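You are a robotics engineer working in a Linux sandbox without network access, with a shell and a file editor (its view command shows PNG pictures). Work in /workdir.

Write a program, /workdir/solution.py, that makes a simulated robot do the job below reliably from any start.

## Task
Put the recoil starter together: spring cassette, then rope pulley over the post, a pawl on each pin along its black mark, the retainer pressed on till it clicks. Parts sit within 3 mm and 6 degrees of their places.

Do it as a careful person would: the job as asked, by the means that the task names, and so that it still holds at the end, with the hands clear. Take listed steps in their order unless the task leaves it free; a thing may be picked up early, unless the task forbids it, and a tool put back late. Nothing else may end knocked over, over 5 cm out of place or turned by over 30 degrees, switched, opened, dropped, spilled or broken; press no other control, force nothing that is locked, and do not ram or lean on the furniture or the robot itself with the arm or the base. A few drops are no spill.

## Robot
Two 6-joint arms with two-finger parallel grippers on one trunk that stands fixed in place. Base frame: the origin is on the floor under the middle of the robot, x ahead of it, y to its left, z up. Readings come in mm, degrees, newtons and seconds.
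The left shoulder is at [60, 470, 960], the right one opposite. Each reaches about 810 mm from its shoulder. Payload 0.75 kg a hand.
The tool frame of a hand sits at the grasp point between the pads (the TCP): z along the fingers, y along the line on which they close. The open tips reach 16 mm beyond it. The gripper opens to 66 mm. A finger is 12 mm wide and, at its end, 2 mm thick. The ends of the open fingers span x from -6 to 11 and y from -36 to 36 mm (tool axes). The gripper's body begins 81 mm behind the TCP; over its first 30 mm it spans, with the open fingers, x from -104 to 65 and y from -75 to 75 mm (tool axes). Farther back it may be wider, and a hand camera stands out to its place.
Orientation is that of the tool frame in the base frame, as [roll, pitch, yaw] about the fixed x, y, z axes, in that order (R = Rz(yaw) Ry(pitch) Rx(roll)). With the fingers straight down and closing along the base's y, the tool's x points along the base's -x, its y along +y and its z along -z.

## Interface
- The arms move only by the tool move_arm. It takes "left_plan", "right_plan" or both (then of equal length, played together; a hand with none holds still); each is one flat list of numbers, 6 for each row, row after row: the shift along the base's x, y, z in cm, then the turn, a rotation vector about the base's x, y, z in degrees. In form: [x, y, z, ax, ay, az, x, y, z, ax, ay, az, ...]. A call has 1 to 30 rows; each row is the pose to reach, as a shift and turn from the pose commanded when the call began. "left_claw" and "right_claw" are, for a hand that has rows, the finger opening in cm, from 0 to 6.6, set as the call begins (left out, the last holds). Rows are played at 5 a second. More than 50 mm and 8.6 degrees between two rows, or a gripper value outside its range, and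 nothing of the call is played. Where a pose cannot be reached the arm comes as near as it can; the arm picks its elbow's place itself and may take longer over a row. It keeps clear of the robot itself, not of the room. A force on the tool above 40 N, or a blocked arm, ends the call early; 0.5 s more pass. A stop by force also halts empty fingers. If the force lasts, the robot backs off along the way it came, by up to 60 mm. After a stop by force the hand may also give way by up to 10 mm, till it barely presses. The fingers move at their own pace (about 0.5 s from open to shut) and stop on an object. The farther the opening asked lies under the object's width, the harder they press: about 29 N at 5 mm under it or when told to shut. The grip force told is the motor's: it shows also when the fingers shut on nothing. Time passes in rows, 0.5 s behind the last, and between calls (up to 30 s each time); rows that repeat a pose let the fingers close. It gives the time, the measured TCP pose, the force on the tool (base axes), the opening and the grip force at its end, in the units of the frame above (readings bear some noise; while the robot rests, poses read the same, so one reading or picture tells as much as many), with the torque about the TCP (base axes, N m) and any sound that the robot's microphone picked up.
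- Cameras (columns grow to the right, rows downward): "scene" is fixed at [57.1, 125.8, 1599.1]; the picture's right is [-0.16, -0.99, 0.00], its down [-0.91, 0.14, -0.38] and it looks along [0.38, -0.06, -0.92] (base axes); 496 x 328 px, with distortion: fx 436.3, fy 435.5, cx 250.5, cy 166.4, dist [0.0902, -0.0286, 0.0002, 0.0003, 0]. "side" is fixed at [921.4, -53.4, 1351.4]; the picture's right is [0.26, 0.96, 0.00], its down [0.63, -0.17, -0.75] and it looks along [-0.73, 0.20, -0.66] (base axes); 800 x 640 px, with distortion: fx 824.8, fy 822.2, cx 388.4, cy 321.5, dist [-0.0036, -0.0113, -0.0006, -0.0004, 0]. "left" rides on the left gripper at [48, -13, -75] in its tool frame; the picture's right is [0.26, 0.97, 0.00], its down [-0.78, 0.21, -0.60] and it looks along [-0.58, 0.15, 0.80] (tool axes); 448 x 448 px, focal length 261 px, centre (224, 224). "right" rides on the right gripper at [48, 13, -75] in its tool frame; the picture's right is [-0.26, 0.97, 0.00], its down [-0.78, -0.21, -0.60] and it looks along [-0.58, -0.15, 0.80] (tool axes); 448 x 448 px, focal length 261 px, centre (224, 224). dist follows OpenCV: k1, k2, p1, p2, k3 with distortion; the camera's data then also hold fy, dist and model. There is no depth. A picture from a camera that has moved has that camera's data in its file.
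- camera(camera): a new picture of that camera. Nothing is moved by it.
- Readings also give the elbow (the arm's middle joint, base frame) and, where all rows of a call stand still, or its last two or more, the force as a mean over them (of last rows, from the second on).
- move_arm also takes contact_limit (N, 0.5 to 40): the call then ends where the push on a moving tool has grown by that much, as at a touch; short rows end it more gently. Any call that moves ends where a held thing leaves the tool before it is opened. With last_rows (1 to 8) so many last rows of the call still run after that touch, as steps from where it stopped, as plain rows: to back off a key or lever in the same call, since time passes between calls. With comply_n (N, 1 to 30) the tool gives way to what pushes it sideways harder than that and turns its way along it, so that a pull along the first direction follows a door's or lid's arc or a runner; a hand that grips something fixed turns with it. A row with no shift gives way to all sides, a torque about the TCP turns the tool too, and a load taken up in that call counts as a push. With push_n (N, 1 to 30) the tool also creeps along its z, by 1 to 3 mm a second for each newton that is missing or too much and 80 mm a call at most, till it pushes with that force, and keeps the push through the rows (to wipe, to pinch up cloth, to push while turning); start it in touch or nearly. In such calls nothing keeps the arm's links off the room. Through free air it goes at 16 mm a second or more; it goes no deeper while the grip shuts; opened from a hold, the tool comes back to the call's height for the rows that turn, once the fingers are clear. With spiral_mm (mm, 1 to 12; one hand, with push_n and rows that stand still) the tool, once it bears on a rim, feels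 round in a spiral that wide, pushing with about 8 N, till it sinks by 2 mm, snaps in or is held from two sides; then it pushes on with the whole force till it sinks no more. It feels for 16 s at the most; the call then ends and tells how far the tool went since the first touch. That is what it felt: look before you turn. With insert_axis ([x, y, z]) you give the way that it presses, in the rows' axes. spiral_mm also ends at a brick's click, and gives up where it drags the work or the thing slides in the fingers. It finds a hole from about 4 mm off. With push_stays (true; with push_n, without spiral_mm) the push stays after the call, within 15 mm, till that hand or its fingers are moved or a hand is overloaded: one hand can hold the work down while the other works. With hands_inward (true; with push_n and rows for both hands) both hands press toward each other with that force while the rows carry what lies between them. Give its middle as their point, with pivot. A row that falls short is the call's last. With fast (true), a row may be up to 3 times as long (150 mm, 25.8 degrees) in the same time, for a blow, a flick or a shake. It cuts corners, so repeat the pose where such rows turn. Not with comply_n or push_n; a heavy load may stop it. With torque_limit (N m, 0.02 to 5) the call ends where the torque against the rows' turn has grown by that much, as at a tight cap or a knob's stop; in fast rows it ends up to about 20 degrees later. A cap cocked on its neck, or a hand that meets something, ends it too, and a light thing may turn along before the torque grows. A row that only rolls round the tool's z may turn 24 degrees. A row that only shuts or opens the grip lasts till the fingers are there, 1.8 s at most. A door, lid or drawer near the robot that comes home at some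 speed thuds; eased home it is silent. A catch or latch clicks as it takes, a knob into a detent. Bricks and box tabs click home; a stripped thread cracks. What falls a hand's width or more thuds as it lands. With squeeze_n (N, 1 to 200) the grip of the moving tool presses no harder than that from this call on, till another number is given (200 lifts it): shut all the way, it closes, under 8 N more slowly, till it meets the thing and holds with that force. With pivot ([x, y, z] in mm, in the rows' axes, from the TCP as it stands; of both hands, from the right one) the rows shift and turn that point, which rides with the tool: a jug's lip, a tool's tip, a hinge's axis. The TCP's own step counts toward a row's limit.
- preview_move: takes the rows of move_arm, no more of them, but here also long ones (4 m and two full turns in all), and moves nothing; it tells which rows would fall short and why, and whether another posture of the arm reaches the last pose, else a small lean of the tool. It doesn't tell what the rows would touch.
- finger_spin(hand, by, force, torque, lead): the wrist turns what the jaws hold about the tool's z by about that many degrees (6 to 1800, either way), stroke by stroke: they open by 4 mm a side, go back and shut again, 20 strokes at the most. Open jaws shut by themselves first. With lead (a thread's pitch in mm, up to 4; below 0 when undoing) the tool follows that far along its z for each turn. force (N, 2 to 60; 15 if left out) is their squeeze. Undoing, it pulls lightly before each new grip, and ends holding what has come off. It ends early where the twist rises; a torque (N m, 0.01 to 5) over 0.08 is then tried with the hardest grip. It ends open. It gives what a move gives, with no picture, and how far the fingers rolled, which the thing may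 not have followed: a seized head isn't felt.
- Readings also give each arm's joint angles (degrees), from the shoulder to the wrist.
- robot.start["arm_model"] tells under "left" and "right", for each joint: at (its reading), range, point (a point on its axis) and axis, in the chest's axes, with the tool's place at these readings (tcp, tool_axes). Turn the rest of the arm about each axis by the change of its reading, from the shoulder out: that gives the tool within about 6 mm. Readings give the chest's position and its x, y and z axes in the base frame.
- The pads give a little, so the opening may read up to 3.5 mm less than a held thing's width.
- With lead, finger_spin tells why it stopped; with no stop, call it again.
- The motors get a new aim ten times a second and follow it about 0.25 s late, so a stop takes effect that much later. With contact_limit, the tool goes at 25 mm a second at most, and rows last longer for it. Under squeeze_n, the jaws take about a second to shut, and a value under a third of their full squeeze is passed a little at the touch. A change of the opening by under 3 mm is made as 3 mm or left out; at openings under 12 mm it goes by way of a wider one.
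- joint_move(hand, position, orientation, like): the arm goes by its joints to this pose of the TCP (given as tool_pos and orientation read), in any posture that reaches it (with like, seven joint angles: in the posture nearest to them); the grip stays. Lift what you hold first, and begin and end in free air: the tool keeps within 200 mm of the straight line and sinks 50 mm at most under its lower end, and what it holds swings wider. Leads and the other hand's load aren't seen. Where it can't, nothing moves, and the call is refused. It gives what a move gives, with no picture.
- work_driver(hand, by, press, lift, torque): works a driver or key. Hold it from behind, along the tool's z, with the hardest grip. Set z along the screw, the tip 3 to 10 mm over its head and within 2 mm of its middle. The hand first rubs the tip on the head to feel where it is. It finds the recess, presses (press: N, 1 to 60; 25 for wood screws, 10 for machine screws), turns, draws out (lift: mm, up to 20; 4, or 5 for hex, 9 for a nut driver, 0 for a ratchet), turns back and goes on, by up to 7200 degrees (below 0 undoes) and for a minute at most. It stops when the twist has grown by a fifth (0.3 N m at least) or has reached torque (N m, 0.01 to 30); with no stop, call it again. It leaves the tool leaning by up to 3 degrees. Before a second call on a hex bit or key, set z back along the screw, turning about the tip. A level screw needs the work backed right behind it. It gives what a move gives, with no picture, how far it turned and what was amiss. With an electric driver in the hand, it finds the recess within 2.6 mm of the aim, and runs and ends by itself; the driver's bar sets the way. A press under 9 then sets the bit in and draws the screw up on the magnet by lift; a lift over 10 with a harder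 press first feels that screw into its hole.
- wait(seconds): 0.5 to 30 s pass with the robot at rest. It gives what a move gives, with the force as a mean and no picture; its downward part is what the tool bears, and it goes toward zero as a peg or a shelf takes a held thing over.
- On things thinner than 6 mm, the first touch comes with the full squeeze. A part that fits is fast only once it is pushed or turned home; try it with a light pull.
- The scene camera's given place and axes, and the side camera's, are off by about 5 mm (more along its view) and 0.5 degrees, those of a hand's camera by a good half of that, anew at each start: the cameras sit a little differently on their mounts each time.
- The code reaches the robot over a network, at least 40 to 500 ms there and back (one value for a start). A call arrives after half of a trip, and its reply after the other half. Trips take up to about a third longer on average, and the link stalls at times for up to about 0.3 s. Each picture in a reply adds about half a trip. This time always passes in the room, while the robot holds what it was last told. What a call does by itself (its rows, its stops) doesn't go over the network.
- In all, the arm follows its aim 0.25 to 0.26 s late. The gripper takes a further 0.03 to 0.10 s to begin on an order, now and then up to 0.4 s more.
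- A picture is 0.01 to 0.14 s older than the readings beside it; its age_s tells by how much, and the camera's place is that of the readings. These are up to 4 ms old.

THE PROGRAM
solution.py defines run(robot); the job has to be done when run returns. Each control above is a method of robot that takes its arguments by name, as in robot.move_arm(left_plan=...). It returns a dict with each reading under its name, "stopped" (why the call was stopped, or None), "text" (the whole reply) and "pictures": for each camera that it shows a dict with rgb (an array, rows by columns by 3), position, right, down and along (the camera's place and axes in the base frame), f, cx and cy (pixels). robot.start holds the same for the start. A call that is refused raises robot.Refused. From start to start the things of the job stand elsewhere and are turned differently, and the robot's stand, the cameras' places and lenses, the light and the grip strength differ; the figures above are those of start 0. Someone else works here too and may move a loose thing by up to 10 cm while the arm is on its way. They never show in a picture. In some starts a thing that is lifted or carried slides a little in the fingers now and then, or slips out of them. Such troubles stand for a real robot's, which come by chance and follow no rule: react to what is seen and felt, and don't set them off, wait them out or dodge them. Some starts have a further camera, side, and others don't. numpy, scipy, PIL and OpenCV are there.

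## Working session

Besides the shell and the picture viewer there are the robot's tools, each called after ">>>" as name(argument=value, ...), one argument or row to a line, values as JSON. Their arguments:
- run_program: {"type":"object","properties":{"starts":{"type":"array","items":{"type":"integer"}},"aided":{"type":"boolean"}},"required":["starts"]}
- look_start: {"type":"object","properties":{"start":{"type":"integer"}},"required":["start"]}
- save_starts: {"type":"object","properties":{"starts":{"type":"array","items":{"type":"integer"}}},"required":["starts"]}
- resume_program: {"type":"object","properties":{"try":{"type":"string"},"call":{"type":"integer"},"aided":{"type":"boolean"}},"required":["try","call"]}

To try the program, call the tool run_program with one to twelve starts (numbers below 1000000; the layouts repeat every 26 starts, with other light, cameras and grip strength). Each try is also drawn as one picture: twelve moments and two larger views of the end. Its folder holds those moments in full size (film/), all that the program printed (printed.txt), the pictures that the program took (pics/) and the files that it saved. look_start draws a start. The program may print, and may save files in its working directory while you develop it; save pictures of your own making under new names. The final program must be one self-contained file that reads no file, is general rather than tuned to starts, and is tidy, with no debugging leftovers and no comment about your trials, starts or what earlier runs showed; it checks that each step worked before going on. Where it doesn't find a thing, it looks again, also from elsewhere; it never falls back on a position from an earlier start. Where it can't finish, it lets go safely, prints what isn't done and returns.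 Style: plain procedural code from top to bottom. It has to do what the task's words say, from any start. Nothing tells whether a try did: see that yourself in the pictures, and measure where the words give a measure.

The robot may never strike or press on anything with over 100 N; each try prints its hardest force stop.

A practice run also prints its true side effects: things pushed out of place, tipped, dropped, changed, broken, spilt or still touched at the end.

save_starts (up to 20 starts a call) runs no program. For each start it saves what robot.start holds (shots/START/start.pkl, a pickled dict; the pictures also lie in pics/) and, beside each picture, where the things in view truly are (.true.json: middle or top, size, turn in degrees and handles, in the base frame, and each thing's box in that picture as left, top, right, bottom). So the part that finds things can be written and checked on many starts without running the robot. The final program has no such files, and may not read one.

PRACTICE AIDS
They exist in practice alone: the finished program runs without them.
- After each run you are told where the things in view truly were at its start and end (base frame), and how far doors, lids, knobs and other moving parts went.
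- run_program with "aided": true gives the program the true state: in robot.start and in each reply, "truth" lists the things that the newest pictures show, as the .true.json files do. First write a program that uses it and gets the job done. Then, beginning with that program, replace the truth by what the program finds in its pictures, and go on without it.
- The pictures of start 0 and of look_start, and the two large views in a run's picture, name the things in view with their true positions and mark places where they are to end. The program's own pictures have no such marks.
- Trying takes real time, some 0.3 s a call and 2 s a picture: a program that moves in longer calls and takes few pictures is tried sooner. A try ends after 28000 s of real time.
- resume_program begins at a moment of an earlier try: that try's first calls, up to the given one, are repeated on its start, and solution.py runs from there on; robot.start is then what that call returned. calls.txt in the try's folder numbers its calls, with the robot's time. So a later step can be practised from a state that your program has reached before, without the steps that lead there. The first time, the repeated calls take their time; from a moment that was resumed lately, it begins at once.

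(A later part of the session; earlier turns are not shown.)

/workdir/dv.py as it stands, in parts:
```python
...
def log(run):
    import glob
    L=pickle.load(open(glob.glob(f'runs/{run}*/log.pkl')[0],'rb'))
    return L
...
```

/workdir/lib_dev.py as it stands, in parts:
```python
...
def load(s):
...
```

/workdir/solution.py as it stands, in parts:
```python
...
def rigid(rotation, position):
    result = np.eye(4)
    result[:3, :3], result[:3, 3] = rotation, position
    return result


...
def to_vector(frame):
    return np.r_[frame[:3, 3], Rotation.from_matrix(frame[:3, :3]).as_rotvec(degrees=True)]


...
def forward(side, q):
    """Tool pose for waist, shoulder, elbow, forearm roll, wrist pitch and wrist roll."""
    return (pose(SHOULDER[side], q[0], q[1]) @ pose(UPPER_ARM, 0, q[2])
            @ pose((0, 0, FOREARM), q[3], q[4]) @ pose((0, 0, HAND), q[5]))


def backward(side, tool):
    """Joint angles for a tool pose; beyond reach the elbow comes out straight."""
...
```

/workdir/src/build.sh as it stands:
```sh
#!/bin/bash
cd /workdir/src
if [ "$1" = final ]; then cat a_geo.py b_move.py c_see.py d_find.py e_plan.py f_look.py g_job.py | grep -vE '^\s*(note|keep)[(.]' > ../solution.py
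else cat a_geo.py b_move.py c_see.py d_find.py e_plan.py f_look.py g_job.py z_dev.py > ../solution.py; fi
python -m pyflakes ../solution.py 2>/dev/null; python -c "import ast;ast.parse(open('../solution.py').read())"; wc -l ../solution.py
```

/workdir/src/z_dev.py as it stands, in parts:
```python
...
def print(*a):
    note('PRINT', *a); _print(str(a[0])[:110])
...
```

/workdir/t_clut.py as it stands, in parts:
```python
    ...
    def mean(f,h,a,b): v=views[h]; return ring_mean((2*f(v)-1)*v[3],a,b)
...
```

```bash
cd /workdir && cut -c1-215 runs/020_start1/exp.txt
```

```text
sh 1 cmd   0.00   0.30   0.00   0.00   0.00   0.00 | got  -0.02   0.00  -0.05   0.07  -0.05   0.13 | xyz   0.42   0.23   0.30 | J [23.2, 44.1, 0.0, 69.6, 1.1, 51.2, -2.7] F [-7.0, -3.5, 0.9]
sh 1 cmd   0.00   0.30   0.00   0.00   0.00   0.00 | got   0.00  -0.00   0.00   0.01  -0.20  -0.01 | xyz   0.65   0.32   0.20 | J [23.2, 44.1, 0.0, 69.6, 1.1, 51.1, -2.7] F [-3.9, -1.8, 1.2]
sh 1 cmd   0.00   0.30   0.00   0.00   0.00   0.00 | got   0.03   0.04  -0.06  -0.13  -0.18   0.11 | xyz   0.86   0.30   0.10 | J [23.2, 44.1, 0.0, 69.6, 1.1, 50.8, -2.7] F [-1.2, -0.9, 1.9]
sh 1 cmd   0.00   0.30   0.00   0.00   0.00   0.00 | got  -0.03   0.32   0.07   0.32   0.42  -0.14 | xyz  -2.85  -0.52  -4.01 | J [23.2, 44.5, 0.0, 69.6, 1.4, 51.3, -2.7] F [-7.7, -3.2, 2.1]
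sh 1 cmd   0.00   0.30   0.00   0.00   0.00   0.00 | got   0.03   0.13  -0.09   0.02  -0.44   0.01 | xyz   1.50   0.95  -0.39 | J [23.2, 44.5, 0.0, 69.6, 1.4, 50.8, -2.7] F [3.0, 1.2, 0.6]
sh 1 cmd   0.00   0.30   0.00   0.00   0.00   0.00 | got  -0.02   0.29   0.19   0.09  -0.07   0.01 | xyz  -1.52  -0.62  -3.91 | J [23.2, 44.9, 0.0, 69.7, 1.5, 50.8, -2.7] F [-2.4, -1.1, 1.6]
sh 1 cmd   0.00   0.30   0.00   0.00   0.00   0.00 | got  -0.00   0.35  -0.01  -0.35   0.15   0.02 | xyz  -1.00  -1.54  -3.61 | J [23.2, 45.3, 0.0, 69.7, 1.1, 51.0, -2.7] F [-0.3, -1.3, 1.3]
sh 1 cmd   0.00   0.30   0.00   0.00   0.00   0.00 | got   0.01   0.30   0.04   0.09   0.37  -0.05 | xyz  -2.40  -0.66  -3.51 | J [23.2, 45.6, 0.0, 69.7, 1.2, 51.3, -2.7] F [-6.8, -3.0, 2.0]
sh 1 cmd   0.00  -0.30   0.00   0.00   0.00   0.00 | got   0.00   0.02  -0.04   0.01  -0.08  -0.00 | xyz   0.43   0.21   0.10 | J [23.2, 45.6, 0.0, 69.7, 1.2, 51.2, -2.7] F [-3.0, -1.3, 1.3]
sh 1 cmd   0.00  -0.30   0.00   0.00   0.00   0.00 | got  -0.02   0.04  -0.00   0.13  -0.43  -0.00 | xyz   1.29   0.77   0.01 | J [23.2, 45.6, 0.0, 69.7, 1.4, 50.8, -2.7] F [7.2, 3.9, -0.3]
sh 1 cmd   0.00  -0.30   0.00   0.00   0.00   0.00 | got  -0.01  -0.06   0.15   0.10   0.41  -0.07 | xyz  -2.14  -0.64  -0.61 | J [23.2, 45.6, 0.0, 69.8, 1.4, 51.3, -2.8] F [-3.7, -2.2, -1.2]
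sh 1 cmd   0.00  -0.30   0.00   0.00   0.00   0.00 | got   0.04   0.07  -0.16  -0.12  -0.22   0.11 | xyz   1.39   0.61   0.30 | J [23.2, 45.6, 0.0, 69.7, 1.4, 50.9, -2.8] F [7.9, 3.8, -2.6]
sh 1 cmd   0.00  -0.30   0.00   0.00   0.00   0.00 | got   0.00  -0.01  -0.00  -0.00   0.01   0.00 | xyz   0.00   0.00   0.10 | J [23.2, 45.5, 0.0, 69.7, 1.4, 51.0, -2.8] F [6.6, 3.6, -2.7]
sh 1 cmd   0.00  -0.30   0.00   0.00   0.00   0.00 | got  -0.02  -0.04  -0.06   0.01   0.50  -0.11 | xyz  -1.21  -0.65   0.30 | J [23.2, 45.5, 0.0, 69.8, 1.4, 51.4, -2.8] F [0.1, -0.1, -4.2]
sh 1 cmd   0.00  -0.30   0.00   0.00   0.00   0.00 | got   0.02  -0.50   0.07  -0.20  -0.78   0.15 | xyz   3.74   1.20   5.32 | J [23.2, 45.0, 0.0, 69.7, 1.2, 50.8, -2.8] F [9.0, 5.4, -3.5]
sh 1 cmd   0.00  -0.30   0.00   0.00   0.00   0.00 | got  -0.02  -0.10   0.02   0.02   0.29  -0.13 | xyz  -0.75  -0.42   0.70 | J [23.2, 45.0, 0.0, 69.7, 1.2, 51.0, -2.8] F [5.2, 1.8, -4.4]
sh 1 cmd   0.00  -0.30   0.00   0.00   0.00   0.00 | got  -0.03  -0.19  -0.05   0.13   0.34  -0.10 | xyz  -0.44  -0.09   1.90 | J [23.2, 44.8, 0.0, 69.7, 1.2, 51.4, -2.8] F [2.1, 0.6, -3.5]
sh 1 cmd   0.00  -0.30   0.00   0.00   0.00   0.00 | got   0.01  -0.41  -0.02   0.22  -0.16   0.07 | xyz   1.43   1.42   4.41 | J [23.2, 44.4, 0.0, 69.7, 1.5, 51.2, -2.9] F [4.0, 1.8, -3.9]
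sh 1 cmd   0.00  -0.30   0.00   0.00   0.00   0.00 | got  -0.02  -0.34  -0.01  -0.39  -0.06  -0.06 | xyz   1.65  -0.75   3.51 | J [23.2, 44.0, 0.0, 69.6, 1.1, 51.1, -2.8] F [4.2, 1.1, -3.5]
sh 1 cmd   0.00  -0.30   0.00   0.00   0.00   0.00 | got   0.06  -0.28  -0.07  -0.12   0.15   0.42 | xyz   0.46   0.52   3.10 | J [23.2, 43.7, 0.0, 69.6, 1.1, 51.2, -2.5] F [4.3, 1.0, -3.9]
sh 3 cmd   0.00   0.30   0.00   0.00   0.00   0.00 | got   0.00  -0.05   0.05  -0.01  -0.50   0.10 | xyz   1.53   0.66   0.71 | J [23.2, 43.7, 0.0, 69.6, 1.0, 50.7, -2.4] F [8.8, 4.5, -2.4]
sh 3 cmd   0.00   0.30   0.00   0.00   0.00   0.00 | got  -0.02  -0.03  -0.00   0.22   0.14  -0.07 | xyz  -0.55   0.24   0.20 | J [23.2, 43.7, 0.0, 69.6, 1.2, 50.9, -2.5] F [7.4, 2.5, -2.5]
sh 3 cmd   0.00   0.30   0.00   0.00   0.00   0.00 | got  -0.02   0.00   0.04  -0.00   0.16  -0.02 | xyz  -0.65  -0.52  -0.40 | J [23.2, 43.7, 0.0, 69.6, 1.2, 51.1, -2.5] F [-2.5, 0.0, -0.9]
sh 3 cmd   0.00   0.30   0.00   0.00   0.00   0.00 | got   0.01   0.01  -0.02   0.01  -0.19   0.01 | xyz   0.65   0.42   0.20 | J [23.2, 43.7, 0.0, 69.6, 1.2, 50.9, -2.5] F [0.0, 0.7, 0.1]
sh 3 cmd   0.00   0.30   0.00   0.00   0.00   0.00 | got  -0.01   0.07  -0.10  -0.10   0.24  -0.04 | xyz  -0.24  -0.55  -0.30 | J [23.2, 43.7, 0.0, 69.6, 1.1, 51.0, -2.5] F [-3.1, -0.9, 1.7]
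sh 3 cmd   0.00   0.30   0.00   0.00   0.00   0.00 | got   0.00  -0.08   0.14  -0.11  -0.37   0.07 | xyz   0.79   0.01   0.31 | J [23.2, 43.7, 0.0, 69.6, 1.1, 50.7, -2.5] F [2.5, 0.4, 1.5]
sh 3 cmd   0.00   0.30   0.00   0.00   0.00   0.00 | got   0.01   0.37   0.01   0.09   0.32  -0.06 | xyz  -2.20  -0.56  -4.11 | J [23.2, 44.0, 0.0, 69.7, 1.1, 51.1, -2.5] F [-2.4, -0.4, 2.4]
sh 3 cmd   0.00   0.30   0.00   0.00   0.00   0.00 | got   0.01   0.50  -0.08   0.07   0.19   0.06 | xyz  -1.57  -0.35  -4.71 | J [23.2, 44.5, 0.0, 69.7, 1.2, 51.1, -2.5] F [-6.9, -2.5, 0.7]
sh 3 cmd   0.00  -0.30   0.00   0.00   0.00   0.00 | got   0.01  -0.03   0.07  -0.00  -0.05   0.01 | xyz  -0.20  -0.00  -0.10 | J [23.2, 44.5, 0.0, 69.7, 1.2, 51.2, -2.5] F [-4.0, -1.9, 0.7]
sh 3 cmd   0.00  -0.30   0.00   0.00   0.00   0.00 | got  -0.01   0.02  -0.05   0.23   0.04  -0.06 | xyz  -0.12   0.55   0.10 | J [23.2, 44.5, 0.0, 69.7, 1.4, 51.2, -2.5] F [-0.2, -0.4, -0.1]
sh 3 cmd   0.00  -0.30   0.00   0.00   0.00   0.00 | got   0.02  -0.03   0.04  -0.31  -0.23   0.02 | xyz   0.89  -0.45   0.20 | J [23.2, 44.5, 0.0, 69.6, 1.2, 51.0, -2.5] F [2.7, 1.5, -1.9]
sh 3 cmd   0.00  -0.30   0.00   0.00   0.00   0.00 | got  -0.02   0.00  -0.00   0.02  -0.20  -0.03 | xyz   0.75   0.12   0.20 | J [23.2, 44.5, 0.0, 69.6, 1.1, 50.9, -2.5] F [8.6, 3.5, -1.8]
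sh 3 cmd   0.00  -0.30   0.00   0.00   0.00   0.00 | got  -0.04  -0.02  -0.01   0.02   0.53  -0.15 | xyz  -1.53  -1.06  -0.21 | J [23.2, 44.5, 0.0, 69.6, 1.1, 51.4, -2.5] F [1.8, 0.2, -2.9]
sh 3 cmd   0.00  -0.30   0.00   0.00   0.00   0.00 | got   0.03  -0.13  -0.17  -0.01  -0.29   0.13 | xyz   2.16   1.17   2.61 | J [23.2, 44.3, 0.0, 69.6, 1.1, 51.0, -2.5] F [8.9, 4.3, -3.8]
sh 3 cmd   0.00  -0.30   0.00   0.00   0.00   0.00 | got   0.02  -0.41   0.20   0.01  -0.09   0.02 | xyz   0.18   0.34   3.11 | J [23.2, 44.0, 0.0, 69.6, 1.1, 51.0, -2.5] F [7.6, 4.0, -4.0]
sh 3 cmd   0.00  -0.30   0.00   0.00   0.00   0.00 | got  -0.01  -0.23  -0.03   0.02  -0.04  -0.02 | xyz   0.88   0.34   2.51 | J [23.2, 43.7, 0.0, 69.6, 1.1, 51.0, -2.5] F [8.3, 2.7, -3.1]
sh 3 cmd   0.00  -0.30   0.00   0.00   0.00   0.00 | got   0.03  -0.16  -0.04  -0.02   0.30   0.05 | xyz  -0.53   0.09   1.60 | J [23.2, 43.5, 0.0, 69.6, 1.2, 51.3, -2.5] F [5.5, 2.9, -4.4]
sh 3 cmd   0.00  -0.30   0.00   0.00   0.00   0.00 | got  -0.00  -0.11  -0.27  -0.01   0.48   0.01 | xyz   0.07  -0.01   2.20 | J [23.2, 43.4, 0.0, 69.4, 1.2, 51.6, -2.5] F [4.2, 1.6, -4.6]
sh 3 cmd   0.00  -0.30   0.00   0.00   0.00   0.00 | got  -0.03  -0.59   0.13  -0.04  -0.53  -0.10 | xyz   2.67   0.70   5.82 | J [23.2, 42.9, 0.0, 69.4, 1.0, 51.2, -2.5] F [8.5, 3.5, -3.9]
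sh 3 cmd   0.00  -0.30   0.00   0.00   0.00   0.00 | got   0.01  -0.13  -0.15  -0.00   0.18   0.02 | xyz   0.43   0.31   2.00 | J [23.2, 42.6, 0.0, 69.4, 1.1, 51.2, -2.5] F [5.5, 2.0, -4.1]
j4 1 cmd   0.00   0.00   0.00   0.00   0.15   0.00 | got  -0.00  -0.06   0.08   0.00  -0.01  -0.00 | xyz  -0.20  -0.10   0.20 | J [23.2, 42.6, 0.0, 69.4, 1.1, 51.3, -2.5] F [5.4, 2.5, -4.4]
j4 1 cmd   0.00   0.00   0.00   0.00   0.15   0.00 | got  -0.01  -0.21   0.00   0.02  -0.19  -0.02 | xyz   1.10   0.45   2.31 | J [23.2, 42.4, 0.0, 69.4, 1.1, 51.2, -2.5] F [12.1, 6.1, -2.5]
j4 1 cmd   0.00   0.00   0.00   0.00   0.15   0.00 | got   0.00  -0.03   0.03  -0.00  -0.00   0.01 | xyz  -0.10   0.00   0.10 | J [23.2, 42.4, 0.0, 69.4, 1.1, 51.2, -2.5] F [10.5, 5.3, -1.9]
j4 1 cmd   0.00   0.00   0.00   0.00   0.15   0.00 | got  -0.01  -0.05   0.06   0.19   0.50  -0.03 | xyz  -2.05  -0.31  -0.31 | J [23.2, 42.3, 0.0, 69.5, 1.2, 51.6, -2.5] F [4.5, 2.3, -2.5]
j4 1 cmd   0.00   0.00   0.00   0.00   0.15   0.00 | got  -0.00   0.01  -0.04   0.00   0.03  -0.00 | xyz   0.10   0.00   0.10 | J [23.2, 42.3, 0.0, 69.5, 1.2, 51.6, -2.5] F [11.0, 5.5, -2.6]
j4 1 cmd   0.00   0.00   0.00   0.00   0.15   0.00 | got   0.00  -0.15   0.35   0.01  -0.30  -0.01 | xyz  -0.47  -0.19  -0.20 | J [23.2, 42.2, 0.0, 69.8, 1.2, 51.4, -2.5] F [13.4, 6.0, -1.9]
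j4 1 cmd   0.00   0.00   0.00   0.00   0.15   0.00 | got   0.04  -0.05   0.05   0.06   0.40   0.10 | xyz  -1.72  -0.13  -0.21 | J [23.2, 42.2, 0.0, 69.8, 1.4, 51.8, -2.5] F [5.8, 3.3, -2.5]
j4 1 cmd   0.00   0.00   0.00   0.00   0.15   0.00 | got  -0.02   0.00  -0.00  -0.23   0.29   0.03 | xyz  -0.66  -1.19  -0.31 | J [23.2, 42.2, 0.0, 69.8, 1.2, 52.1, -2.5] F [3.0, 0.9, -3.4]
j4 1 cmd  -0.00  -0.00  -0.00  -0.00  -0.15  -0.00 | got  -0.01  -0.01  -0.03   0.00   0.04  -0.02 | xyz   0.10  -0.10   0.20 | J [23.2, 42.2, 0.0, 69.8, 1.1, 52.2, -2.5] F [2.1, 0.7, -2.8]
j4 1 cmd  -0.00  -0.00  -0.00  -0.00  -0.15  -0.00 | got  -0.01   0.00  -0.05   0.04   0.05  -0.13 | xyz   0.10   0.00   0.20 | J [23.2, 42.1, 0.0, 69.8, 1.1, 52.2, -2.5] F [2.2, -0.1, -2.7]
j4 1 cmd  -0.00  -0.00  -0.00  -0.00  -0.15  -0.00 | got   0.03  -0.02  -0.03  -0.10  -0.55   0.09 | xyz   2.07   0.85   0.91 | J [23.2, 42.1, 0.0, 69.8, 1.1, 51.5, -2.5] F [6.9, 2.5, -1.9]
j4 1 cmd  -0.00  -0.00  -0.00  -0.00  -0.15  -0.00 | got  -0.00  -0.08   0.12   0.01  -0.15  -0.01 | xyz   0.03   0.01   0.20 | J [23.2, 42.1, 0.0, 69.8, 1.1, 51.5, -2.5] F [6.9, 3.7, -2.2]
j4 1 cmd  -0.00  -0.00  -0.00  -0.00  -0.15  -0.00 | got  -0.02   0.02  -0.08   0.12   0.26  -0.10 | xyz  -0.56  -0.10  -0.01 | J [23.2, 42.1, 0.0, 69.8, 1.1, 51.7, -2.5] F [-3.4, -0.6, -3.9]
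j4 1 cmd  -0.00  -0.00  -0.00  -0.00  -0.15  -0.00 | got   0.00  -0.02  -0.01  -0.00   0.03   0.00 | xyz   0.00   0.00   0.20 | J [23.2, 42.1, 0.0, 69.8, 1.1, 51.8, -2.5] F [-4.2, -1.5, -3.0]
j4 1 cmd  -0.00  -0.00  -0.00  -0.00  -0.15  -0.00 | got   0.02   0.03  -0.10  -0.01  -0.54   0.12 | xyz   2.16   1.07   0.82 | J [23.2, 42.1, 0.0, 69.7, 1.2, 51.2, -2.5] F [5.0, 2.7, -2.7]
j4 1 cmd  -0.00  -0.00  -0.00  -0.00  -0.15  -0.00 | got  -0.00  -0.03   0.04  -0.00   0.09   0.00 | xyz  -0.43  -0.21  -0.00 | J [23.2, 42.1, 0.0, 69.7, 1.2, 51.3, -2.5] F [-2.5, -0.5, -3.9]
j3 1 cmd   0.00   0.00   0.00   0.15   0.00   0.00 | got  -0.00   0.00  -0.05   0.00   0.04  -0.00 | xyz   0.10   0.00   0.20 | J [23.2, 42.0, 0.0, 69.7, 1.2, 51.3, -2.5] F [-0.4, -0.4, -2.2]
j3 1 cmd   0.00   0.00   0.00   0.15   0.00   0.00 | got   0.00  -0.04   0.03   0.01  -0.09  -0.00 | xyz   0.23   0.11   0.30 | J [23.2, 42.0, 0.0, 69.6, 1.2, 51.3, -2.5] F [3.4, -0.1, -1.8]
j3 1 cmd   0.00   0.00   0.00   0.15   0.00   0.00 | got   0.01   0.02  -0.09   0.31   0.08   0.01 | xyz  -0.23   0.97   0.30 | J [23.2, 42.0, 0.0, 69.6, 1.5, 51.3, -2.5] F [-0.6, 0.1, -2.3]
j3 1 cmd   0.00   0.00   0.00   0.15   0.00   0.00 | got  -0.01   0.04  -0.07   0.44   0.04  -0.09 | xyz  -0.34   1.20   0.00 | J [23.2, 42.0, 0.0, 69.6, 1.9, 51.3, -2.5] F [0.0, 0.5, -2.8]
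j3 1 cmd   0.00   0.00   0.00   0.15   0.00   0.00 | got   0.01  -0.04   0.06   0.01  -0.22   0.00 | xyz   0.45   0.32   0.31 | J [23.2, 42.0, 0.0, 69.6, 1.9, 51.2, -2.5] F [2.1, 1.2, -2.2]
j3 1 cmd   0.00   0.00   0.00   0.15   0.00   0.00 | got  -0.03  -0.00  -0.06   0.02  -0.14  -0.04 | xyz   0.85   0.12   0.51 | J [23.2, 42.0, 0.0, 69.6, 1.9, 51.0, -2.5] F [7.3, 2.9, -1.4]
j3 1 cmd   0.00   0.00   0.00   0.15   0.00   0.00 | got   0.06  -0.05   0.06   0.06   0.19   0.12 | xyz  -1.16   0.40  -0.01 | J [23.2, 42.0, 0.0, 69.6, 2.1, 51.2, -2.5] F [2.8, 0.6, -2.4]
j3 1 cmd   0.00   0.00   0.00   0.15   0.00   0.00 | got  -0.04   0.05  -0.10   0.46  -0.03  -0.13 | xyz   0.18   1.11   0.21 | J [23.2, 42.0, 0.0, 69.6, 2.5, 51.1, -2.6] F [5.1, 1.9, -1.4]
j3 1 cmd  -0.00  -0.00  -0.00  -0.15  -0.00  -0.00 | got   0.00  -0.01  -0.01  -0.00   0.01   0.00 | xyz   0.00  -0.00   0.10 | J [23.2, 42.0, 0.0, 69.6, 2.5, 51.1, -2.6] F [5.7, 2.7, -1.8]
j3 1 cmd  -0.00  -0.00  -0.00  -0.15  -0.00  -0.00 | got  -0.01  -0.04   0.07  -0.21  -0.04   0.03 | xyz   0.12  -0.75  -0.00 | J [23.2, 42.0, 0.0, 69.6, 2.3, 51.2, -2.6] F [2.8, 0.4, -2.4]
j3 1 cmd  -0.00  -0.00  -0.00  -0.15  -0.00  -0.00 | got   0.00  -0.02  -0.01  -0.00   0.03   0.00 | xyz   0.00   0.00   0.20 | J [23.2, 41.9, 0.0, 69.6, 2.2, 51.2, -2.6] F [3.0, 1.7, -2.4]
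j3 1 cmd  -0.00  -0.00  -0.00  -0.15  -0.00  -0.00 | got   0.00  -0.01   0.04  -0.19   0.07  -0.07 | xyz  -0.21  -0.66  -0.20 | J [23.2, 41.9, 0.0, 69.6, 2.0, 51.3, -2.6] F [0.6, -0.1, -3.2]
j3 1 cmd  -0.00  -0.00  -0.00  -0.15  -0.00  -0.00 | got  -0.01  -0.02  -0.00  -0.00   0.12  -0.00 | xyz  -0.33  -0.21   0.10 | J [23.2, 41.9, 0.0, 69.6, 2.0, 51.4, -2.6] F [-1.3, 0.4, -1.3]
j3 1 cmd  -0.00  -0.00  -0.00  -0.15  -0.00  -0.00 | got   0.02   0.04  -0.11  -0.62  -0.75   0.12 | xyz   3.58  -0.25   1.02 | J [23.2, 41.9, 0.0, 69.6, 1.5, 50.6, -2.6] F [8.8, 3.6, -1.3]
j3 1 cmd  -0.00  -0.00  -0.00  -0.15  -0.00  -0.00 | got   0.02  -0.04   0.04  -0.05   0.80   0.06 | xyz  -2.81  -1.10  -0.72 | J [23.2, 41.9, 0.0, 69.6, 1.5, 51.3, -2.6] F [0.5, -0.3, -2.9]
j3 1 cmd  -0.00  -0.00  -0.00  -0.15  -0.00  -0.00 | got  -0.01  -0.06   0.09   0.01  -0.13  -0.01 | xyz   0.13   0.01   0.20 | J [23.2, 41.9, 0.0, 69.6, 1.5, 51.3, -2.6] F [0.5, 0.0, -1.7]
j2 1 cmd   0.00   0.00   0.15   0.00   0.00   0.00 | got  -0.03   0.01   0.00  -0.07  -0.11  -0.07 | xyz   0.54  -0.31   0.00 | J [23.2, 41.9, 0.0, 69.6, 1.3, 51.3, -2.6] F [4.2, 1.3, -1.1]
j2 1 cmd   0.00   0.00   0.15   0.00   0.00   0.00 | got  -0.01  -0.00  -0.04  -0.08  -0.16  -0.06 | xyz   0.86   0.00   0.41 | J [23.2, 41.9, 0.0, 69.6, 1.2, 51.0, -2.6] F [9.1, 4.4, -0.7]
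j2 1 cmd   0.00   0.00   0.15   0.00   0.00   0.00 | got   0.00   0.02   0.06  -0.00  -0.08   0.00 | xyz  -0.10   0.00  -0.50 | J [23.2, 41.9, 0.0, 69.7, 1.2, 50.9, -2.6] F [7.9, 3.3, -1.0]
j2 1 cmd   0.00   0.00   0.15   0.00   0.00   0.00 | got   0.00  -0.06   0.19  -0.00  -0.03   0.00 | xyz  -0.73  -0.31  -0.50 | J [23.2, 41.9, 0.0, 69.8, 1.2, 50.9, -2.6] F [9.4, 3.6, -0.2]
j2 1 cmd   0.00   0.00   0.15   0.00   0.00   0.00 | got   0.00  -0.03   0.44  -0.04  -0.22   0.12 | xyz  -1.45  -0.73  -2.11 | J [23.2, 41.9, 0.0, 70.2, 1.2, 50.7, -2.6] F [10.0, 3.8, -0.7]
j2 1 cmd   0.00   0.00   0.15   0.00   0.00   0.00 | got  -0.00   0.04  -0.08  -0.02   0.44   0.01 | xyz  -1.10  -0.55  -0.41 | J [23.2, 41.9, 0.0, 70.2, 1.2, 51.1, -2.6] F [3.9, 2.8, -2.1]
j2 1 cmd   0.00   0.00   0.15   0.00   0.00   0.00 | got   0.01   0.03   0.16  -0.00  -0.20   0.01 | xyz  -0.30  -0.00  -1.10 | J [23.2, 41.9, 0.0, 70.4, 1.2, 50.9, -2.6] F [10.0, 4.5, -0.1]
j2 1 cmd   0.00   0.00   0.15   0.00   0.00   0.00 | got  -0.02  -0.02   0.03  -0.00   0.20  -0.02 | xyz  -0.65  -0.52  -0.11 | J [23.2, 41.9, 0.0, 70.4, 1.2, 51.1, -2.6] F [4.9, 2.0, -1.9]
j2 1 cmd  -0.00  -0.00  -0.15  -0.00  -0.00  -0.00 | got  -0.00  -0.02   0.04  -0.00   0.08   0.00 | xyz  -0.43  -0.21  -0.10 | J [23.2, 41.8, 0.0, 70.4, 1.2, 51.2, -2.6] F [2.8, 0.6, -0.8]
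j2 1 cmd  -0.00  -0.00  -0.15  -0.00  -0.00  -0.00 | got   0.00  -0.03   0.03  -0.00  -0.00   0.01 | xyz  -0.10   0.00   0.10 | J [23.2, 41.8, 0.0, 70.4, 1.2, 51.3, -2.6] F [3.9, 1.5, -1.2]
j2 1 cmd  -0.00  -0.00  -0.15  -0.00  -0.00  -0.00 | got  -0.02   0.02  -0.03   0.06  -0.28  -0.15 | xyz   1.08   0.44   0.31 | J [23.2, 41.8, 0.0, 70.4, 1.2, 50.9, -2.6] F [0.1, 0.7, -1.4]
j2 1 cmd  -0.00  -0.00  -0.15  -0.00  -0.00  -0.00 | got   0.03  -0.05   0.07  -0.02   0.18   0.05 | xyz  -0.95  -0.12  -0.11 | J [23.2, 41.8, 0.0, 70.4, 1.2, 51.2, -2.6] F [-3.2, -1.6, -1.0]
j2 1 cmd  -0.00  -0.00  -0.15  -0.00  -0.00  -0.00 | got   0.02   0.01  -0.12  -0.14   0.21   0.11 | xyz  -0.01  -0.24   0.40 | J [23.2, 41.8, 0.0, 70.4, 1.1, 51.3, -2.6] F [-3.2, -1.8, -2.8]
j2 1 cmd  -0.00  -0.00  -0.15  -0.00  -0.00  -0.00 | got  -0.02   0.04  -0.16   0.00   0.12  -0.02 | xyz   0.40   0.00   0.40 | J [23.2, 41.8, 0.0, 70.3, 1.1, 51.4, -2.6] F [-5.6, -3.8, -2.0]
j2 1 cmd  -0.00  -0.00  -0.15  -0.00  -0.00  -0.00 | got  -0.01  -0.09  -0.08   0.05  -0.73  -0.05 | xyz   3.04   1.31   2.13 | J [23.2, 41.8, 0.0, 70.0, 1.1, 50.8, -2.6] F [1.6, 1.3, -0.8]
j2 1 cmd  -0.00  -0.00  -0.15  -0.00  -0.00  -0.00 | got   0.01   0.01  -0.06  -0.00   0.05   0.01 | xyz   0.10   0.10   0.20 | J [23.2, 41.8, 0.0, 70.0, 1.2, 50.8, -2.6] F [1.3, 0.4, -1.0]
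j0 1 cmd   0.15   0.00   0.00   0.00   0.00   0.00 | got   0.00  -0.01  -0.01  -0.01   0.12   0.01 | xyz  -0.33  -0.11  -0.00 | J [23.2, 41.8, 0.0, 70.0, 1.2, 50.9, -2.6] F [-2.6, -1.3, -2.2]
j0 1 cmd   0.15   0.00   0.00   0.00   0.00   0.00 | got   0.00  -0.02  -0.01  -0.00   0.03   0.00 | xyz  -0.00  -0.00   0.20 | J [23.2, 41.8, 0.0, 70.0, 1.1, 51.0, -2.5] F [-4.9, -2.0, -1.1]
j0 1 cmd   0.15   0.00   0.00   0.00   0.00   0.00 | got   0.07   0.01  -0.13   0.06   0.13   0.12 | xyz  -0.11   0.92   0.60 | J [23.3, 41.8, 0.0, 69.9, 1.1, 51.0, -2.4] F [-2.6, -1.6, -3.0]
j0 1 cmd   0.15   0.00   0.00   0.00   0.00   0.00 | got   0.31   0.06  -0.11  -0.27   0.14   0.18 | xyz  -1.01   2.14  -0.10 | J [23.6, 41.8, 0.0, 69.9, 1.0, 51.1, -2.4] F [-1.9, -1.0, -1.5]
j0 1 cmd   0.15   0.00   0.00   0.00   0.00   0.00 | got  -0.00  -0.01   0.03   0.40  -0.30  -0.26 | xyz   0.44   1.41   0.31 | J [23.6, 41.8, 0.0, 69.9, 1.4, 50.9, -2.6] F [2.2, 1.5, -1.6]
j0 1 cmd   0.15   0.00   0.00   0.00   0.00   0.00 | got   0.25  -0.06   0.07  -0.30   0.08  -0.05 | xyz  -1.20   1.32   0.10 | J [23.8, 41.7, 0.0, 69.9, 1.1, 51.0, -2.6] F [-3.7, -2.4, -1.8]
j0 1 cmd   0.15   0.00   0.00   0.00   0.00   0.00 | got   0.03   0.02  -0.05  -0.01   0.03   0.04 | xyz   0.00   0.30   0.10 | J [23.9, 41.7, 0.0, 69.8, 1.0, 51.0, -2.6] F [-2.9, -2.2, -1.3]
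j0 1 cmd   0.15   0.00   0.00   0.00   0.00   0.00 | got   0.17   0.02  -0.20   0.04   0.58   0.14 | xyz  -1.72   1.28   0.39 | J [24.0, 41.7, 0.0, 69.7, 1.1, 51.4, -2.4] F [-6.6, -3.4, -1.7]
j0 1 cmd  -0.15  -0.00  -0.00  -0.00  -0.00  -0.00 | got  -0.03  -0.01  -0.06   0.18   0.08  -0.23 | xyz  -0.01   0.23   0.40 | J [24.0, 41.7, 0.0, 69.7, 1.2, 51.6, -2.6] F [-7.1, -3.2, -1.8]
j0 1 cmd  -0.15  -0.00  -0.00  -0.00  -0.00  -0.00 | got   0.03   0.03  -0.08  -0.21  -0.36   0.06 | xyz   1.63   0.40   0.51 | J [24.0, 41.7, 0.0, 69.6, 1.0, 51.2, -2.6] F [-1.7, -0.4, -1.0]
j0 1 cmd  -0.15  -0.00  -0.00  -0.00  -0.00  -0.00 | got   0.00  -0.04   0.08   0.00  -0.14   0.00 | xyz   0.13   0.11   0.10 | J [24.0, 41.7, 0.0, 69.6, 1.0, 51.2, -2.6] F [-2.0, -0.9, -1.3]
j0 1 cmd  -0.15  -0.00  -0.00  -0.00  -0.00  -0.00 | got   0.00   0.02  -0.05   0.00  -0.07  -0.00 | xyz   0.43   0.21   0.20 | J [24.0, 41.7, 0.0, 69.6, 1.0, 51.0, -2.6] F [-0.5, 0.3, -0.8]
j0 1 cmd  -0.15  -0.00  -0.00  -0.00  -0.00  -0.00 | got  -0.03   0.02  -0.07   0.13   0.15  -0.11 | xyz  -0.24   0.01  -0.00 | J [24.0, 41.7, 0.0, 69.6, 1.1, 51.1, -2.6] F [1.3, 1.4, -0.6]
j0 1 cmd  -0.15  -0.00  -0.00  -0.00  -0.00  -0.00 | got  -0.24  -0.01   0.01  -0.02  -0.01   0.07 | xyz   1.00  -2.31   0.00 | J [23.8, 41.7, 0.0, 69.6, 1.2, 51.1, -2.6] F [-4.6, -1.3, -0.8]
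j0 1 cmd  -0.15  -0.00  -0.00  -0.00  -0.00  -0.00 | got  -0.19  -0.05   0.04   0.20   0.01  -0.30 | xyz   0.39  -1.27   0.20 | J [23.6, 41.7, 0.0, 69.6, 1.3, 51.1, -2.8] F [-2.7, 0.2, -0.5]
j0 1 cmd  -0.15  -0.00  -0.00  -0.00  -0.00  -0.00 | got  -0.15  -0.03  -0.03   0.11   0.06  -0.02 | xyz   0.49  -1.08   0.40 | J [23.5, 41.7, 0.0, 69.6, 1.4, 51.2, -2.8] F [-3.3, 0.1, -1.6]
h 7.67
per N   0.00   1.23   0.75  -0.18   1.08  -0.00
push 3 cmd   0.00   0.49   0.30  -0.07   0.43  -0.00 | got  -0.08   0.05  -0.13   0.51   0.09  -0.33 | xyz   0.27   0.27   0.10 | J [22.1, 51.1, 0.0, 78.5, 2.3, 30.1, -3.8] F [-12.9, -4.8, 18.6]
push 3 cmd   0.00   0.49   0.30  -0.07   0.43  -0.00 | got   0.03   0.05  -0.05  -0.15  -0.00   0.07 | xyz   0.11   0.08  -0.20 | J [22.2, 51.2, 0.0, 78.4, 2.1, 30.2, -3.6] F [-4.1, -2.1, 20.4]
push 3 cmd   0.00   0.49   0.30  -0.07   0.43  -0.00 | got   0.06   0.07  -0.19  -0.27   0.31   0.29 | xyz  -0.14   0.05  -0.11 | J [22.3, 51.3, 0.0, 78.3, 1.7, 30.4, -3.3] F [-7.0, -3.5, 21.5]
push 3 cmd   0.00   0.49   0.30  -0.07   0.43  -0.00 | got   0.02   0.03  -0.05  -0.08   0.01  -0.11 | xyz   0.11   0.08  -0.10 | J [22.3, 51.3, 0.0, 78.2, 1.7, 30.5, -3.4] F [-2.1, -1.1, 23.5]
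push 3 cmd   0.00   0.49   0.30  -0.07   0.43  -0.00 | got   0.01   0.01  -0.00  -0.08  -0.01   0.17 | xyz   0.00  -0.00  -0.10 | J [22.2, 51.3, 0.0, 78.2, 1.8, 30.5, -3.4] F [-2.7, -1.7, 25.9]
push 3 cmd   0.00   0.49   0.30  -0.07   0.43  -0.00 | got   0.00   0.06  -0.08  -0.00   0.02   0.00 | xyz   0.20   0.10  -0.20 | J [22.3, 51.4, 0.0, 78.1, 1.7, 30.5, -3.3] F [6.4, 2.1, 27.2]
pull 3 cmd  -0.00  -0.49  -0.30   0.07  -0.43   0.00 | got  -0.04   0.02  -0.09   0.14   0.18  -0.06 | xyz  -0.04  -0.09   0.10 | J [22.2, 51.3, 0.0, 78.1, 1.9, 30.6, -3.4] F [3.1, 0.4, 25.7]
pull 3 cmd  -0.00  -0.49  -0.30   0.07  -0.43   0.00 | got  -0.02  -0.05   0.05   0.08  -0.00  -0.18 | xyz  -0.10  -0.10   0.20 | J [22.2, 51.3, 0.0, 78.1, 1.9, 30.6, -3.6] F [-4.1, -2.2, 22.6]
pull 3 cmd  -0.00  -0.49  -0.30   0.07  -0.43   0.00 | got  -0.04   0.05  -0.13   0.14   0.19  -0.06 | xyz   0.06  -0.09  -0.00 | J [22.2, 51.4, 0.0, 78.0, 2.1, 30.8, -3.6] F [-6.3, -2.8, 21.6]
pull 3 cmd  -0.00  -0.49  -0.30   0.07  -0.43   0.00 | got  -0.00  -0.05   0.11   0.02  -0.16  -0.02 | xyz   0.03   0.01   0.10 | J [22.2, 51.3, 0.0, 78.1, 2.0, 30.6, -3.5] F [-1.3, -1.7, 19.0]
pull 3 cmd  -0.00  -0.49  -0.30   0.07  -0.43   0.00 | got  -0.01  -0.05   0.11   0.09  -0.16   0.10 | xyz   0.02   0.03   0.10 | J [22.2, 51.3, 0.0, 78.2, 2.1, 30.6, -3.4] F [-10.2, -4.4, 19.1]
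pull 3 cmd  -0.00  -0.49  -0.30   0.07  -0.43   0.00 | got   0.01  -0.04   0.01  -0.08   0.02   0.17 | xyz   0.00  -0.00   0.30 | J [22.2, 51.3, 0.0, 78.2, 2.1, 30.6, -3.4] F [-12.6, -4.9, 13.8]
pull 3 cmd  -0.00  -0.49  -0.30   0.07  -0.43   0.00 | got   0.02   0.10  -0.07  -0.11  -0.93   0.11 | xyz   3.15   1.18   0.54 | J [22.2, 51.4, 0.0, 78.1, 2.0, 29.6, -3.3] F [-9.7, -4.0, 7.5]
```

```bash
cd /workdir && ls runs/019_start1 runs/019_start1/pics | head -50; sed -n 180,200p runs/019_start1/calls.txt | cut -c1-200; cat $(ls runs/019_start1/pics/*.json | sed -n 5p); grep -rn "camera(camera" *.py src/x_exp*.py | head
```

```text
runs/019_start1:
calls.txt
film
film.png
log.pkl
moves.pkl
notes.txt
pics
printed.txt
solution.py
w_pawl_180.pkl
w_pawl_239.pkl
w_retainer_323.pkl

runs/019_start1/pics:
210_left.json
210_left.png
216_right.json
216_right.png
220_right.json
220_right.png
222_right.json
222_right.png
232_right.json
232_right.png
234_right.json
234_right.png
240_right.json
240_right.png
255_right.json
255_right.png
263_right.json
263_right.png
271_right.json
271_right.png
274_right.json
274_right.png
276_right.json
276_right.png
281_right.json
281_right.png
283_right.json
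283_right.png
293_right.json
293_right.png
297_right.json
297_right.png
314_right.json
314_right.png
323_right.json
180 239.5 s camera
181 246.1 s move_arm
182 250.0 s move_arm
183 256.6 s move_arm
184 259.0 s move_arm
185 259.0 s camera
186 260.7 s move_arm
187 263.5 s move_arm
188 263.5 s camera
189 266.2 s move_arm
190 266.3 s camera
191 268.5 s move_arm
192 269.3 s move_arm
193 270.0 s move_arm
194 270.8 s move_arm
195 272.0 s move_arm
196 273.4 s move_arm
197 274.6 s move_arm
198 277.5 s move_arm
199 277.6 s camera
200 280.7 s move_arm
{"position": [461.7, -218.1, 839.3], "right": [-0.7304, 0.6825, 0.0252], "down": [0.4148, 0.4139, 0.8103], "along": [0.5426, 0.6023, -0.5855], "f": 261.3, "cx": 224.0, "cy": 224.0, "age_s": 0.029}base_dev.py:58:    r=S.robot.camera(camera=c); S.log.append(('pic',name,c,{a:b for a,b in S.r.items() if a!='pictures'},r['pictures'][c],r.get('truth'))); return r['pictures'][c]
src/x_exp1.py:12:    L=robot.camera(camera='scene')['truth']+robot.camera(camera='side')['truth']
src/x_exp3.py:8:        r=robot.camera(camera=c); out[name]=r['pictures'][c]
```

```bash
cd /workdir && src/build.sh && cat dv.py | head -30; cat > t_cam.py <<'E'
import pickle,glob,json,numpy as np
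from solution import *
from PIL import Image
L=pickle.load(open('runs/019_start1/log.pkl','rb'))
P=sorted(glob.glob('runs/019_start1/pics/*.json'))
imgs=[np.array(Image.open(p[:-4]+'png').convert('RGB')) for p in P]
for name,side,pic,tool,op,prior,w in L:
    w=pickle.loads(w); arm=[a for a in w.arms if a.side==side][0]
    k=int(np.argmin([np.abs(i.astype(int)-pic.rgb).mean() if i.shape==pic.rgb.shape else 999 for i in imgs]))
    j=json.load(open(P[k])); u,_,vt=np.linalg.svd(np.c_[j['right'],j['down'],j['along']])
    t=rigid(u@vt,j['position'])@inv(arm.given_mount)
    print(name,j['age_s'],to_vector(inv(forward(side,arm.joints))@t), backward(side,t)-arm.joints)
E
python t_cam.py
```

```text
1526 ../solution.py
import sys,pickle,cv2,numpy as np
import solution as s
from solution import *
from mont import mont
from builtins import print
np.set_printoptions(precision=2,suppress=True,linewidth=200)
def log(run):
    import glob
    L=pickle.load(open(glob.glob(f'runs/{run}*/log.pkl')[0],'rb'))
    return L
def full(p):
    r,g,b=cv2.split((p.rgb.astype(np.float32)/255)**2.2); p.channels=[(r+g+b)/3,r-(g+b)/2,r-2*b]; return p
def crop(p,items,centre=None,half=70,z=4,gam=.8):
    im=cv2.resize((255*(p.rgb[:,:,::-1]/255)**gam).astype(np.uint8),None,fx=z,fy=z,interpolation=cv2.INTER_CUBIC)
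    for (kind,T),col in zip(items,[(0,255,0),(255,0,255),(255,255,0),(0,0,255)]):
        for u in edges_in_view(p,kind,T)[1]: cv2.circle(im,tuple(np.round(((u+.5)*z-.5)*16).astype(int)),16,col,-1,cv2.LINE_AA,4)
    c=project(p,items[0][1],[0,0,5]) if centre is None else centre
    x,y=np.clip(np.round(c).astype(int),half,448-half)
    return im[(y-half)*z:(y+half)*z,(x-half)*z:(x+half)*z].copy()
see_pawl
over_pawl
over_pawl
held_pawl
aim_pawl
aim_pawl
aim_pawl
aim_pawl
open_pawl
after_pawl
see_pawl
over_pawl
over_pawl
held_pawl
aim_pawl
aim_pawl
open_pawl
after_pawl
pinch_pawl
pinch_pawl
pinch_pawl
pinched_pawl
pinched_pawl
pinched_pawl
after_pawl
see_retainer
over_retainer
over_retainer
held_retainer
aim_retainer
aim_retainer
aim_retainer
open_retainer
after_retainer
```

```bash
cd /workdir && sed -i 's/^from PIL/from builtins import print\nfrom PIL/' t_cam.py && python t_cam.py
```

```text
see_pawl 0.036 [-0.19  0.37  0.19 -0.04 -0.02 -0.05] [ 0.02  0.04 -0.03  0.05 -0.04 -0.05]
over_pawl 0.019 [-0.42  0.52 -0.16 -0.01 -0.12 -0.  ] [ 0.05 -0.06  0.08  0.11 -0.12 -0.04]
over_pawl 0.039 [-0.56  0.48 -0.19 -0.04 -0.14  0.02] [ 0.04 -0.05  0.05  0.2  -0.1  -0.11]
held_pawl 0.029 [-0.4   0.59 -0.31 -0.03 -0.08 -0.03] [ 0.05 -0.07  0.07  0.1  -0.05 -0.06]
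aim_pawl 0.024 [-0.36  0.37 -0.2   0.03 -0.11  0.02] [ 0.05 -0.05  0.06 -0.05 -0.12  0.09]
aim_pawl 0.037 [ 0.04  0.91 -0.04 -0.01 -0.06  0.02] [ 0.09 -0.06  0.14 -0.02 -0.14  0.11]
aim_pawl 0.02 [-0.05  0.73 -0.06  0.   -0.1   0.  ] [ 0.08 -0.07  0.16 -0.03 -0.18  0.1 ]
aim_pawl 0.047 [ 0.04  0.7   0.14 -0.03 -0.08 -0.04] [ 0.06 -0.04  0.14  0.02 -0.17  0.01]
open_pawl 0.023 [-0.29  0.7  -0.34 -0.04 -0.06  0.03] [ 0.06 -0.05  0.03  0.03 -0.04  0.07]
after_pawl 0.044 [-0.07  0.78 -0.13 -0.02 -0.09 -0.03] [ 0.07 -0.08  0.16  0.   -0.17  0.04]
see_pawl 0.032 [-0.1   0.45  0.16  0.01 -0.1  -0.06] [ 0.07 -0.02  0.07 -0.01 -0.16  0.02]
over_pawl 0.017 [-0.54 -0.82  0.43  0.02 -0.04 -0.01] [-0.01 -0.09  0.26 -0.05 -0.12  0.06]
over_pawl 0.035 [-0.4  -0.83 -0.07 -0.   -0.04 -0.01] [ 0.03 -0.13  0.26 -0.06 -0.09  0.08]
held_pawl 0.035 [-0.33 -0.02 -0.85 -0.21  0.16  0.03] [-0.02 -0.27  0.3  -0.03 -0.29  0.04]
aim_pawl 0.029 [-0.65  0.47 -0.09 -0.03 -0.05 -0.07] [ 0.04  0.06 -0.17  0.03  0.06 -0.05]
aim_pawl 0.044 [-0.51  0.74 -0.24  0.01 -0.13 -0.03] [ 0.08 -0.04  0.03 -0.04 -0.12  0.07]
open_pawl 0.019 [-0.12  0.53 -0.08 -0.01 -0.11 -0.04] [ 0.05 -0.07  0.15  0.01 -0.19 -0.  ]
after_pawl 0.049 [-0.17  0.82 -0.02 -0.07 -0.09 -0.04] [ 0.06 -0.04  0.1   0.07 -0.14 -0.02]
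pinch_pawl 0.026 [-0.33  0.66 -0.2  -0.05 -0.09  0.01] [ 0.05 -0.06  0.08  0.08 -0.1   0.  ]
pinch_pawl 0.037 [-0.37  0.49 -0.41 -0.05 -0.1   0.02] [ 0.03 -0.09  0.11  0.1  -0.1  -0.03]
pinch_pawl 0.034 [-0.23  1.02 -0.06 -0.07 -0.1  -0.03] [ 0.07 -0.08  0.17  0.11 -0.17 -0.04]
pinched_pawl 0.027 [-0.47  0.83  0.    0.03 -0.06  0.03] [ 0.1  -0.01  0.01 -0.06 -0.07  0.17]
pinched_pawl 0.029 [-0.66  0.79 -0.27 -0.04 -0.06  0.02] [ 0.07 -0.01 -0.05  0.04  0.02  0.07]
pinched_pawl 0.031 [-0.49  0.79 -0.43 -0.05 -0.14  0.02] [ 0.06 -0.12  0.17  0.11 -0.16 -0.  ]
after_pawl 0.019 [-0.63  0.83 -0.05 -0.02 -0.06 -0.01] [ 0.09  0.01 -0.06  0.01 -0.01  0.07]
see_retainer 0.031 [-0.44  0.63  0.15  0.02 -0.05 -0.09] [ 0.08  0.07 -0.08 -0.01 -0.03  0.  ]
over_retainer 0.022 [-0.35  0.72  0.06 -0.01 -0.05  0.03] [ 0.09  0.02 -0.04 -0.02 -0.03  0.13]
over_retainer 0.031 [ 0.14  0.42 -0.15 -0.04 -0.08 -0.05] [ 0.03 -0.06  0.12  0.09 -0.15 -0.1 ]
held_retainer 0.038 [-0.35  0.94  0.08 -0.1  -0.11 -0.01] [ 0.08  0.01  0.01  0.18 -0.12 -0.1 ]
aim_retainer 0.034 [-0.5   0.29 -0.27 -0.01 -0.12 -0.  ] [ 0.03 -0.03  0.01  0.01 -0.1   0.02]
aim_retainer 0.023 [-0.18  0.63  0.02 -0.04 -0.05  0.02] [ 0.05 -0.    0.01  0.04 -0.05  0.04]
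aim_retainer 0.018 [-0.11  0.62 -0.2  -0.01 -0.06 -0.04] [ 0.06 -0.07  0.1  -0.01 -0.1   0.02]
open_retainer 0.045 [-0.47  0.54 -0.08 -0.03 -0.08 -0.06] [ 0.04  0.01 -0.06  0.03 -0.03 -0.04]
after_retainer 0.042 [-0.16  0.91 -0.27 -0.02 -0.14  0.01] [ 0.09 -0.11  0.21 -0.01 -0.23  0.09]
```

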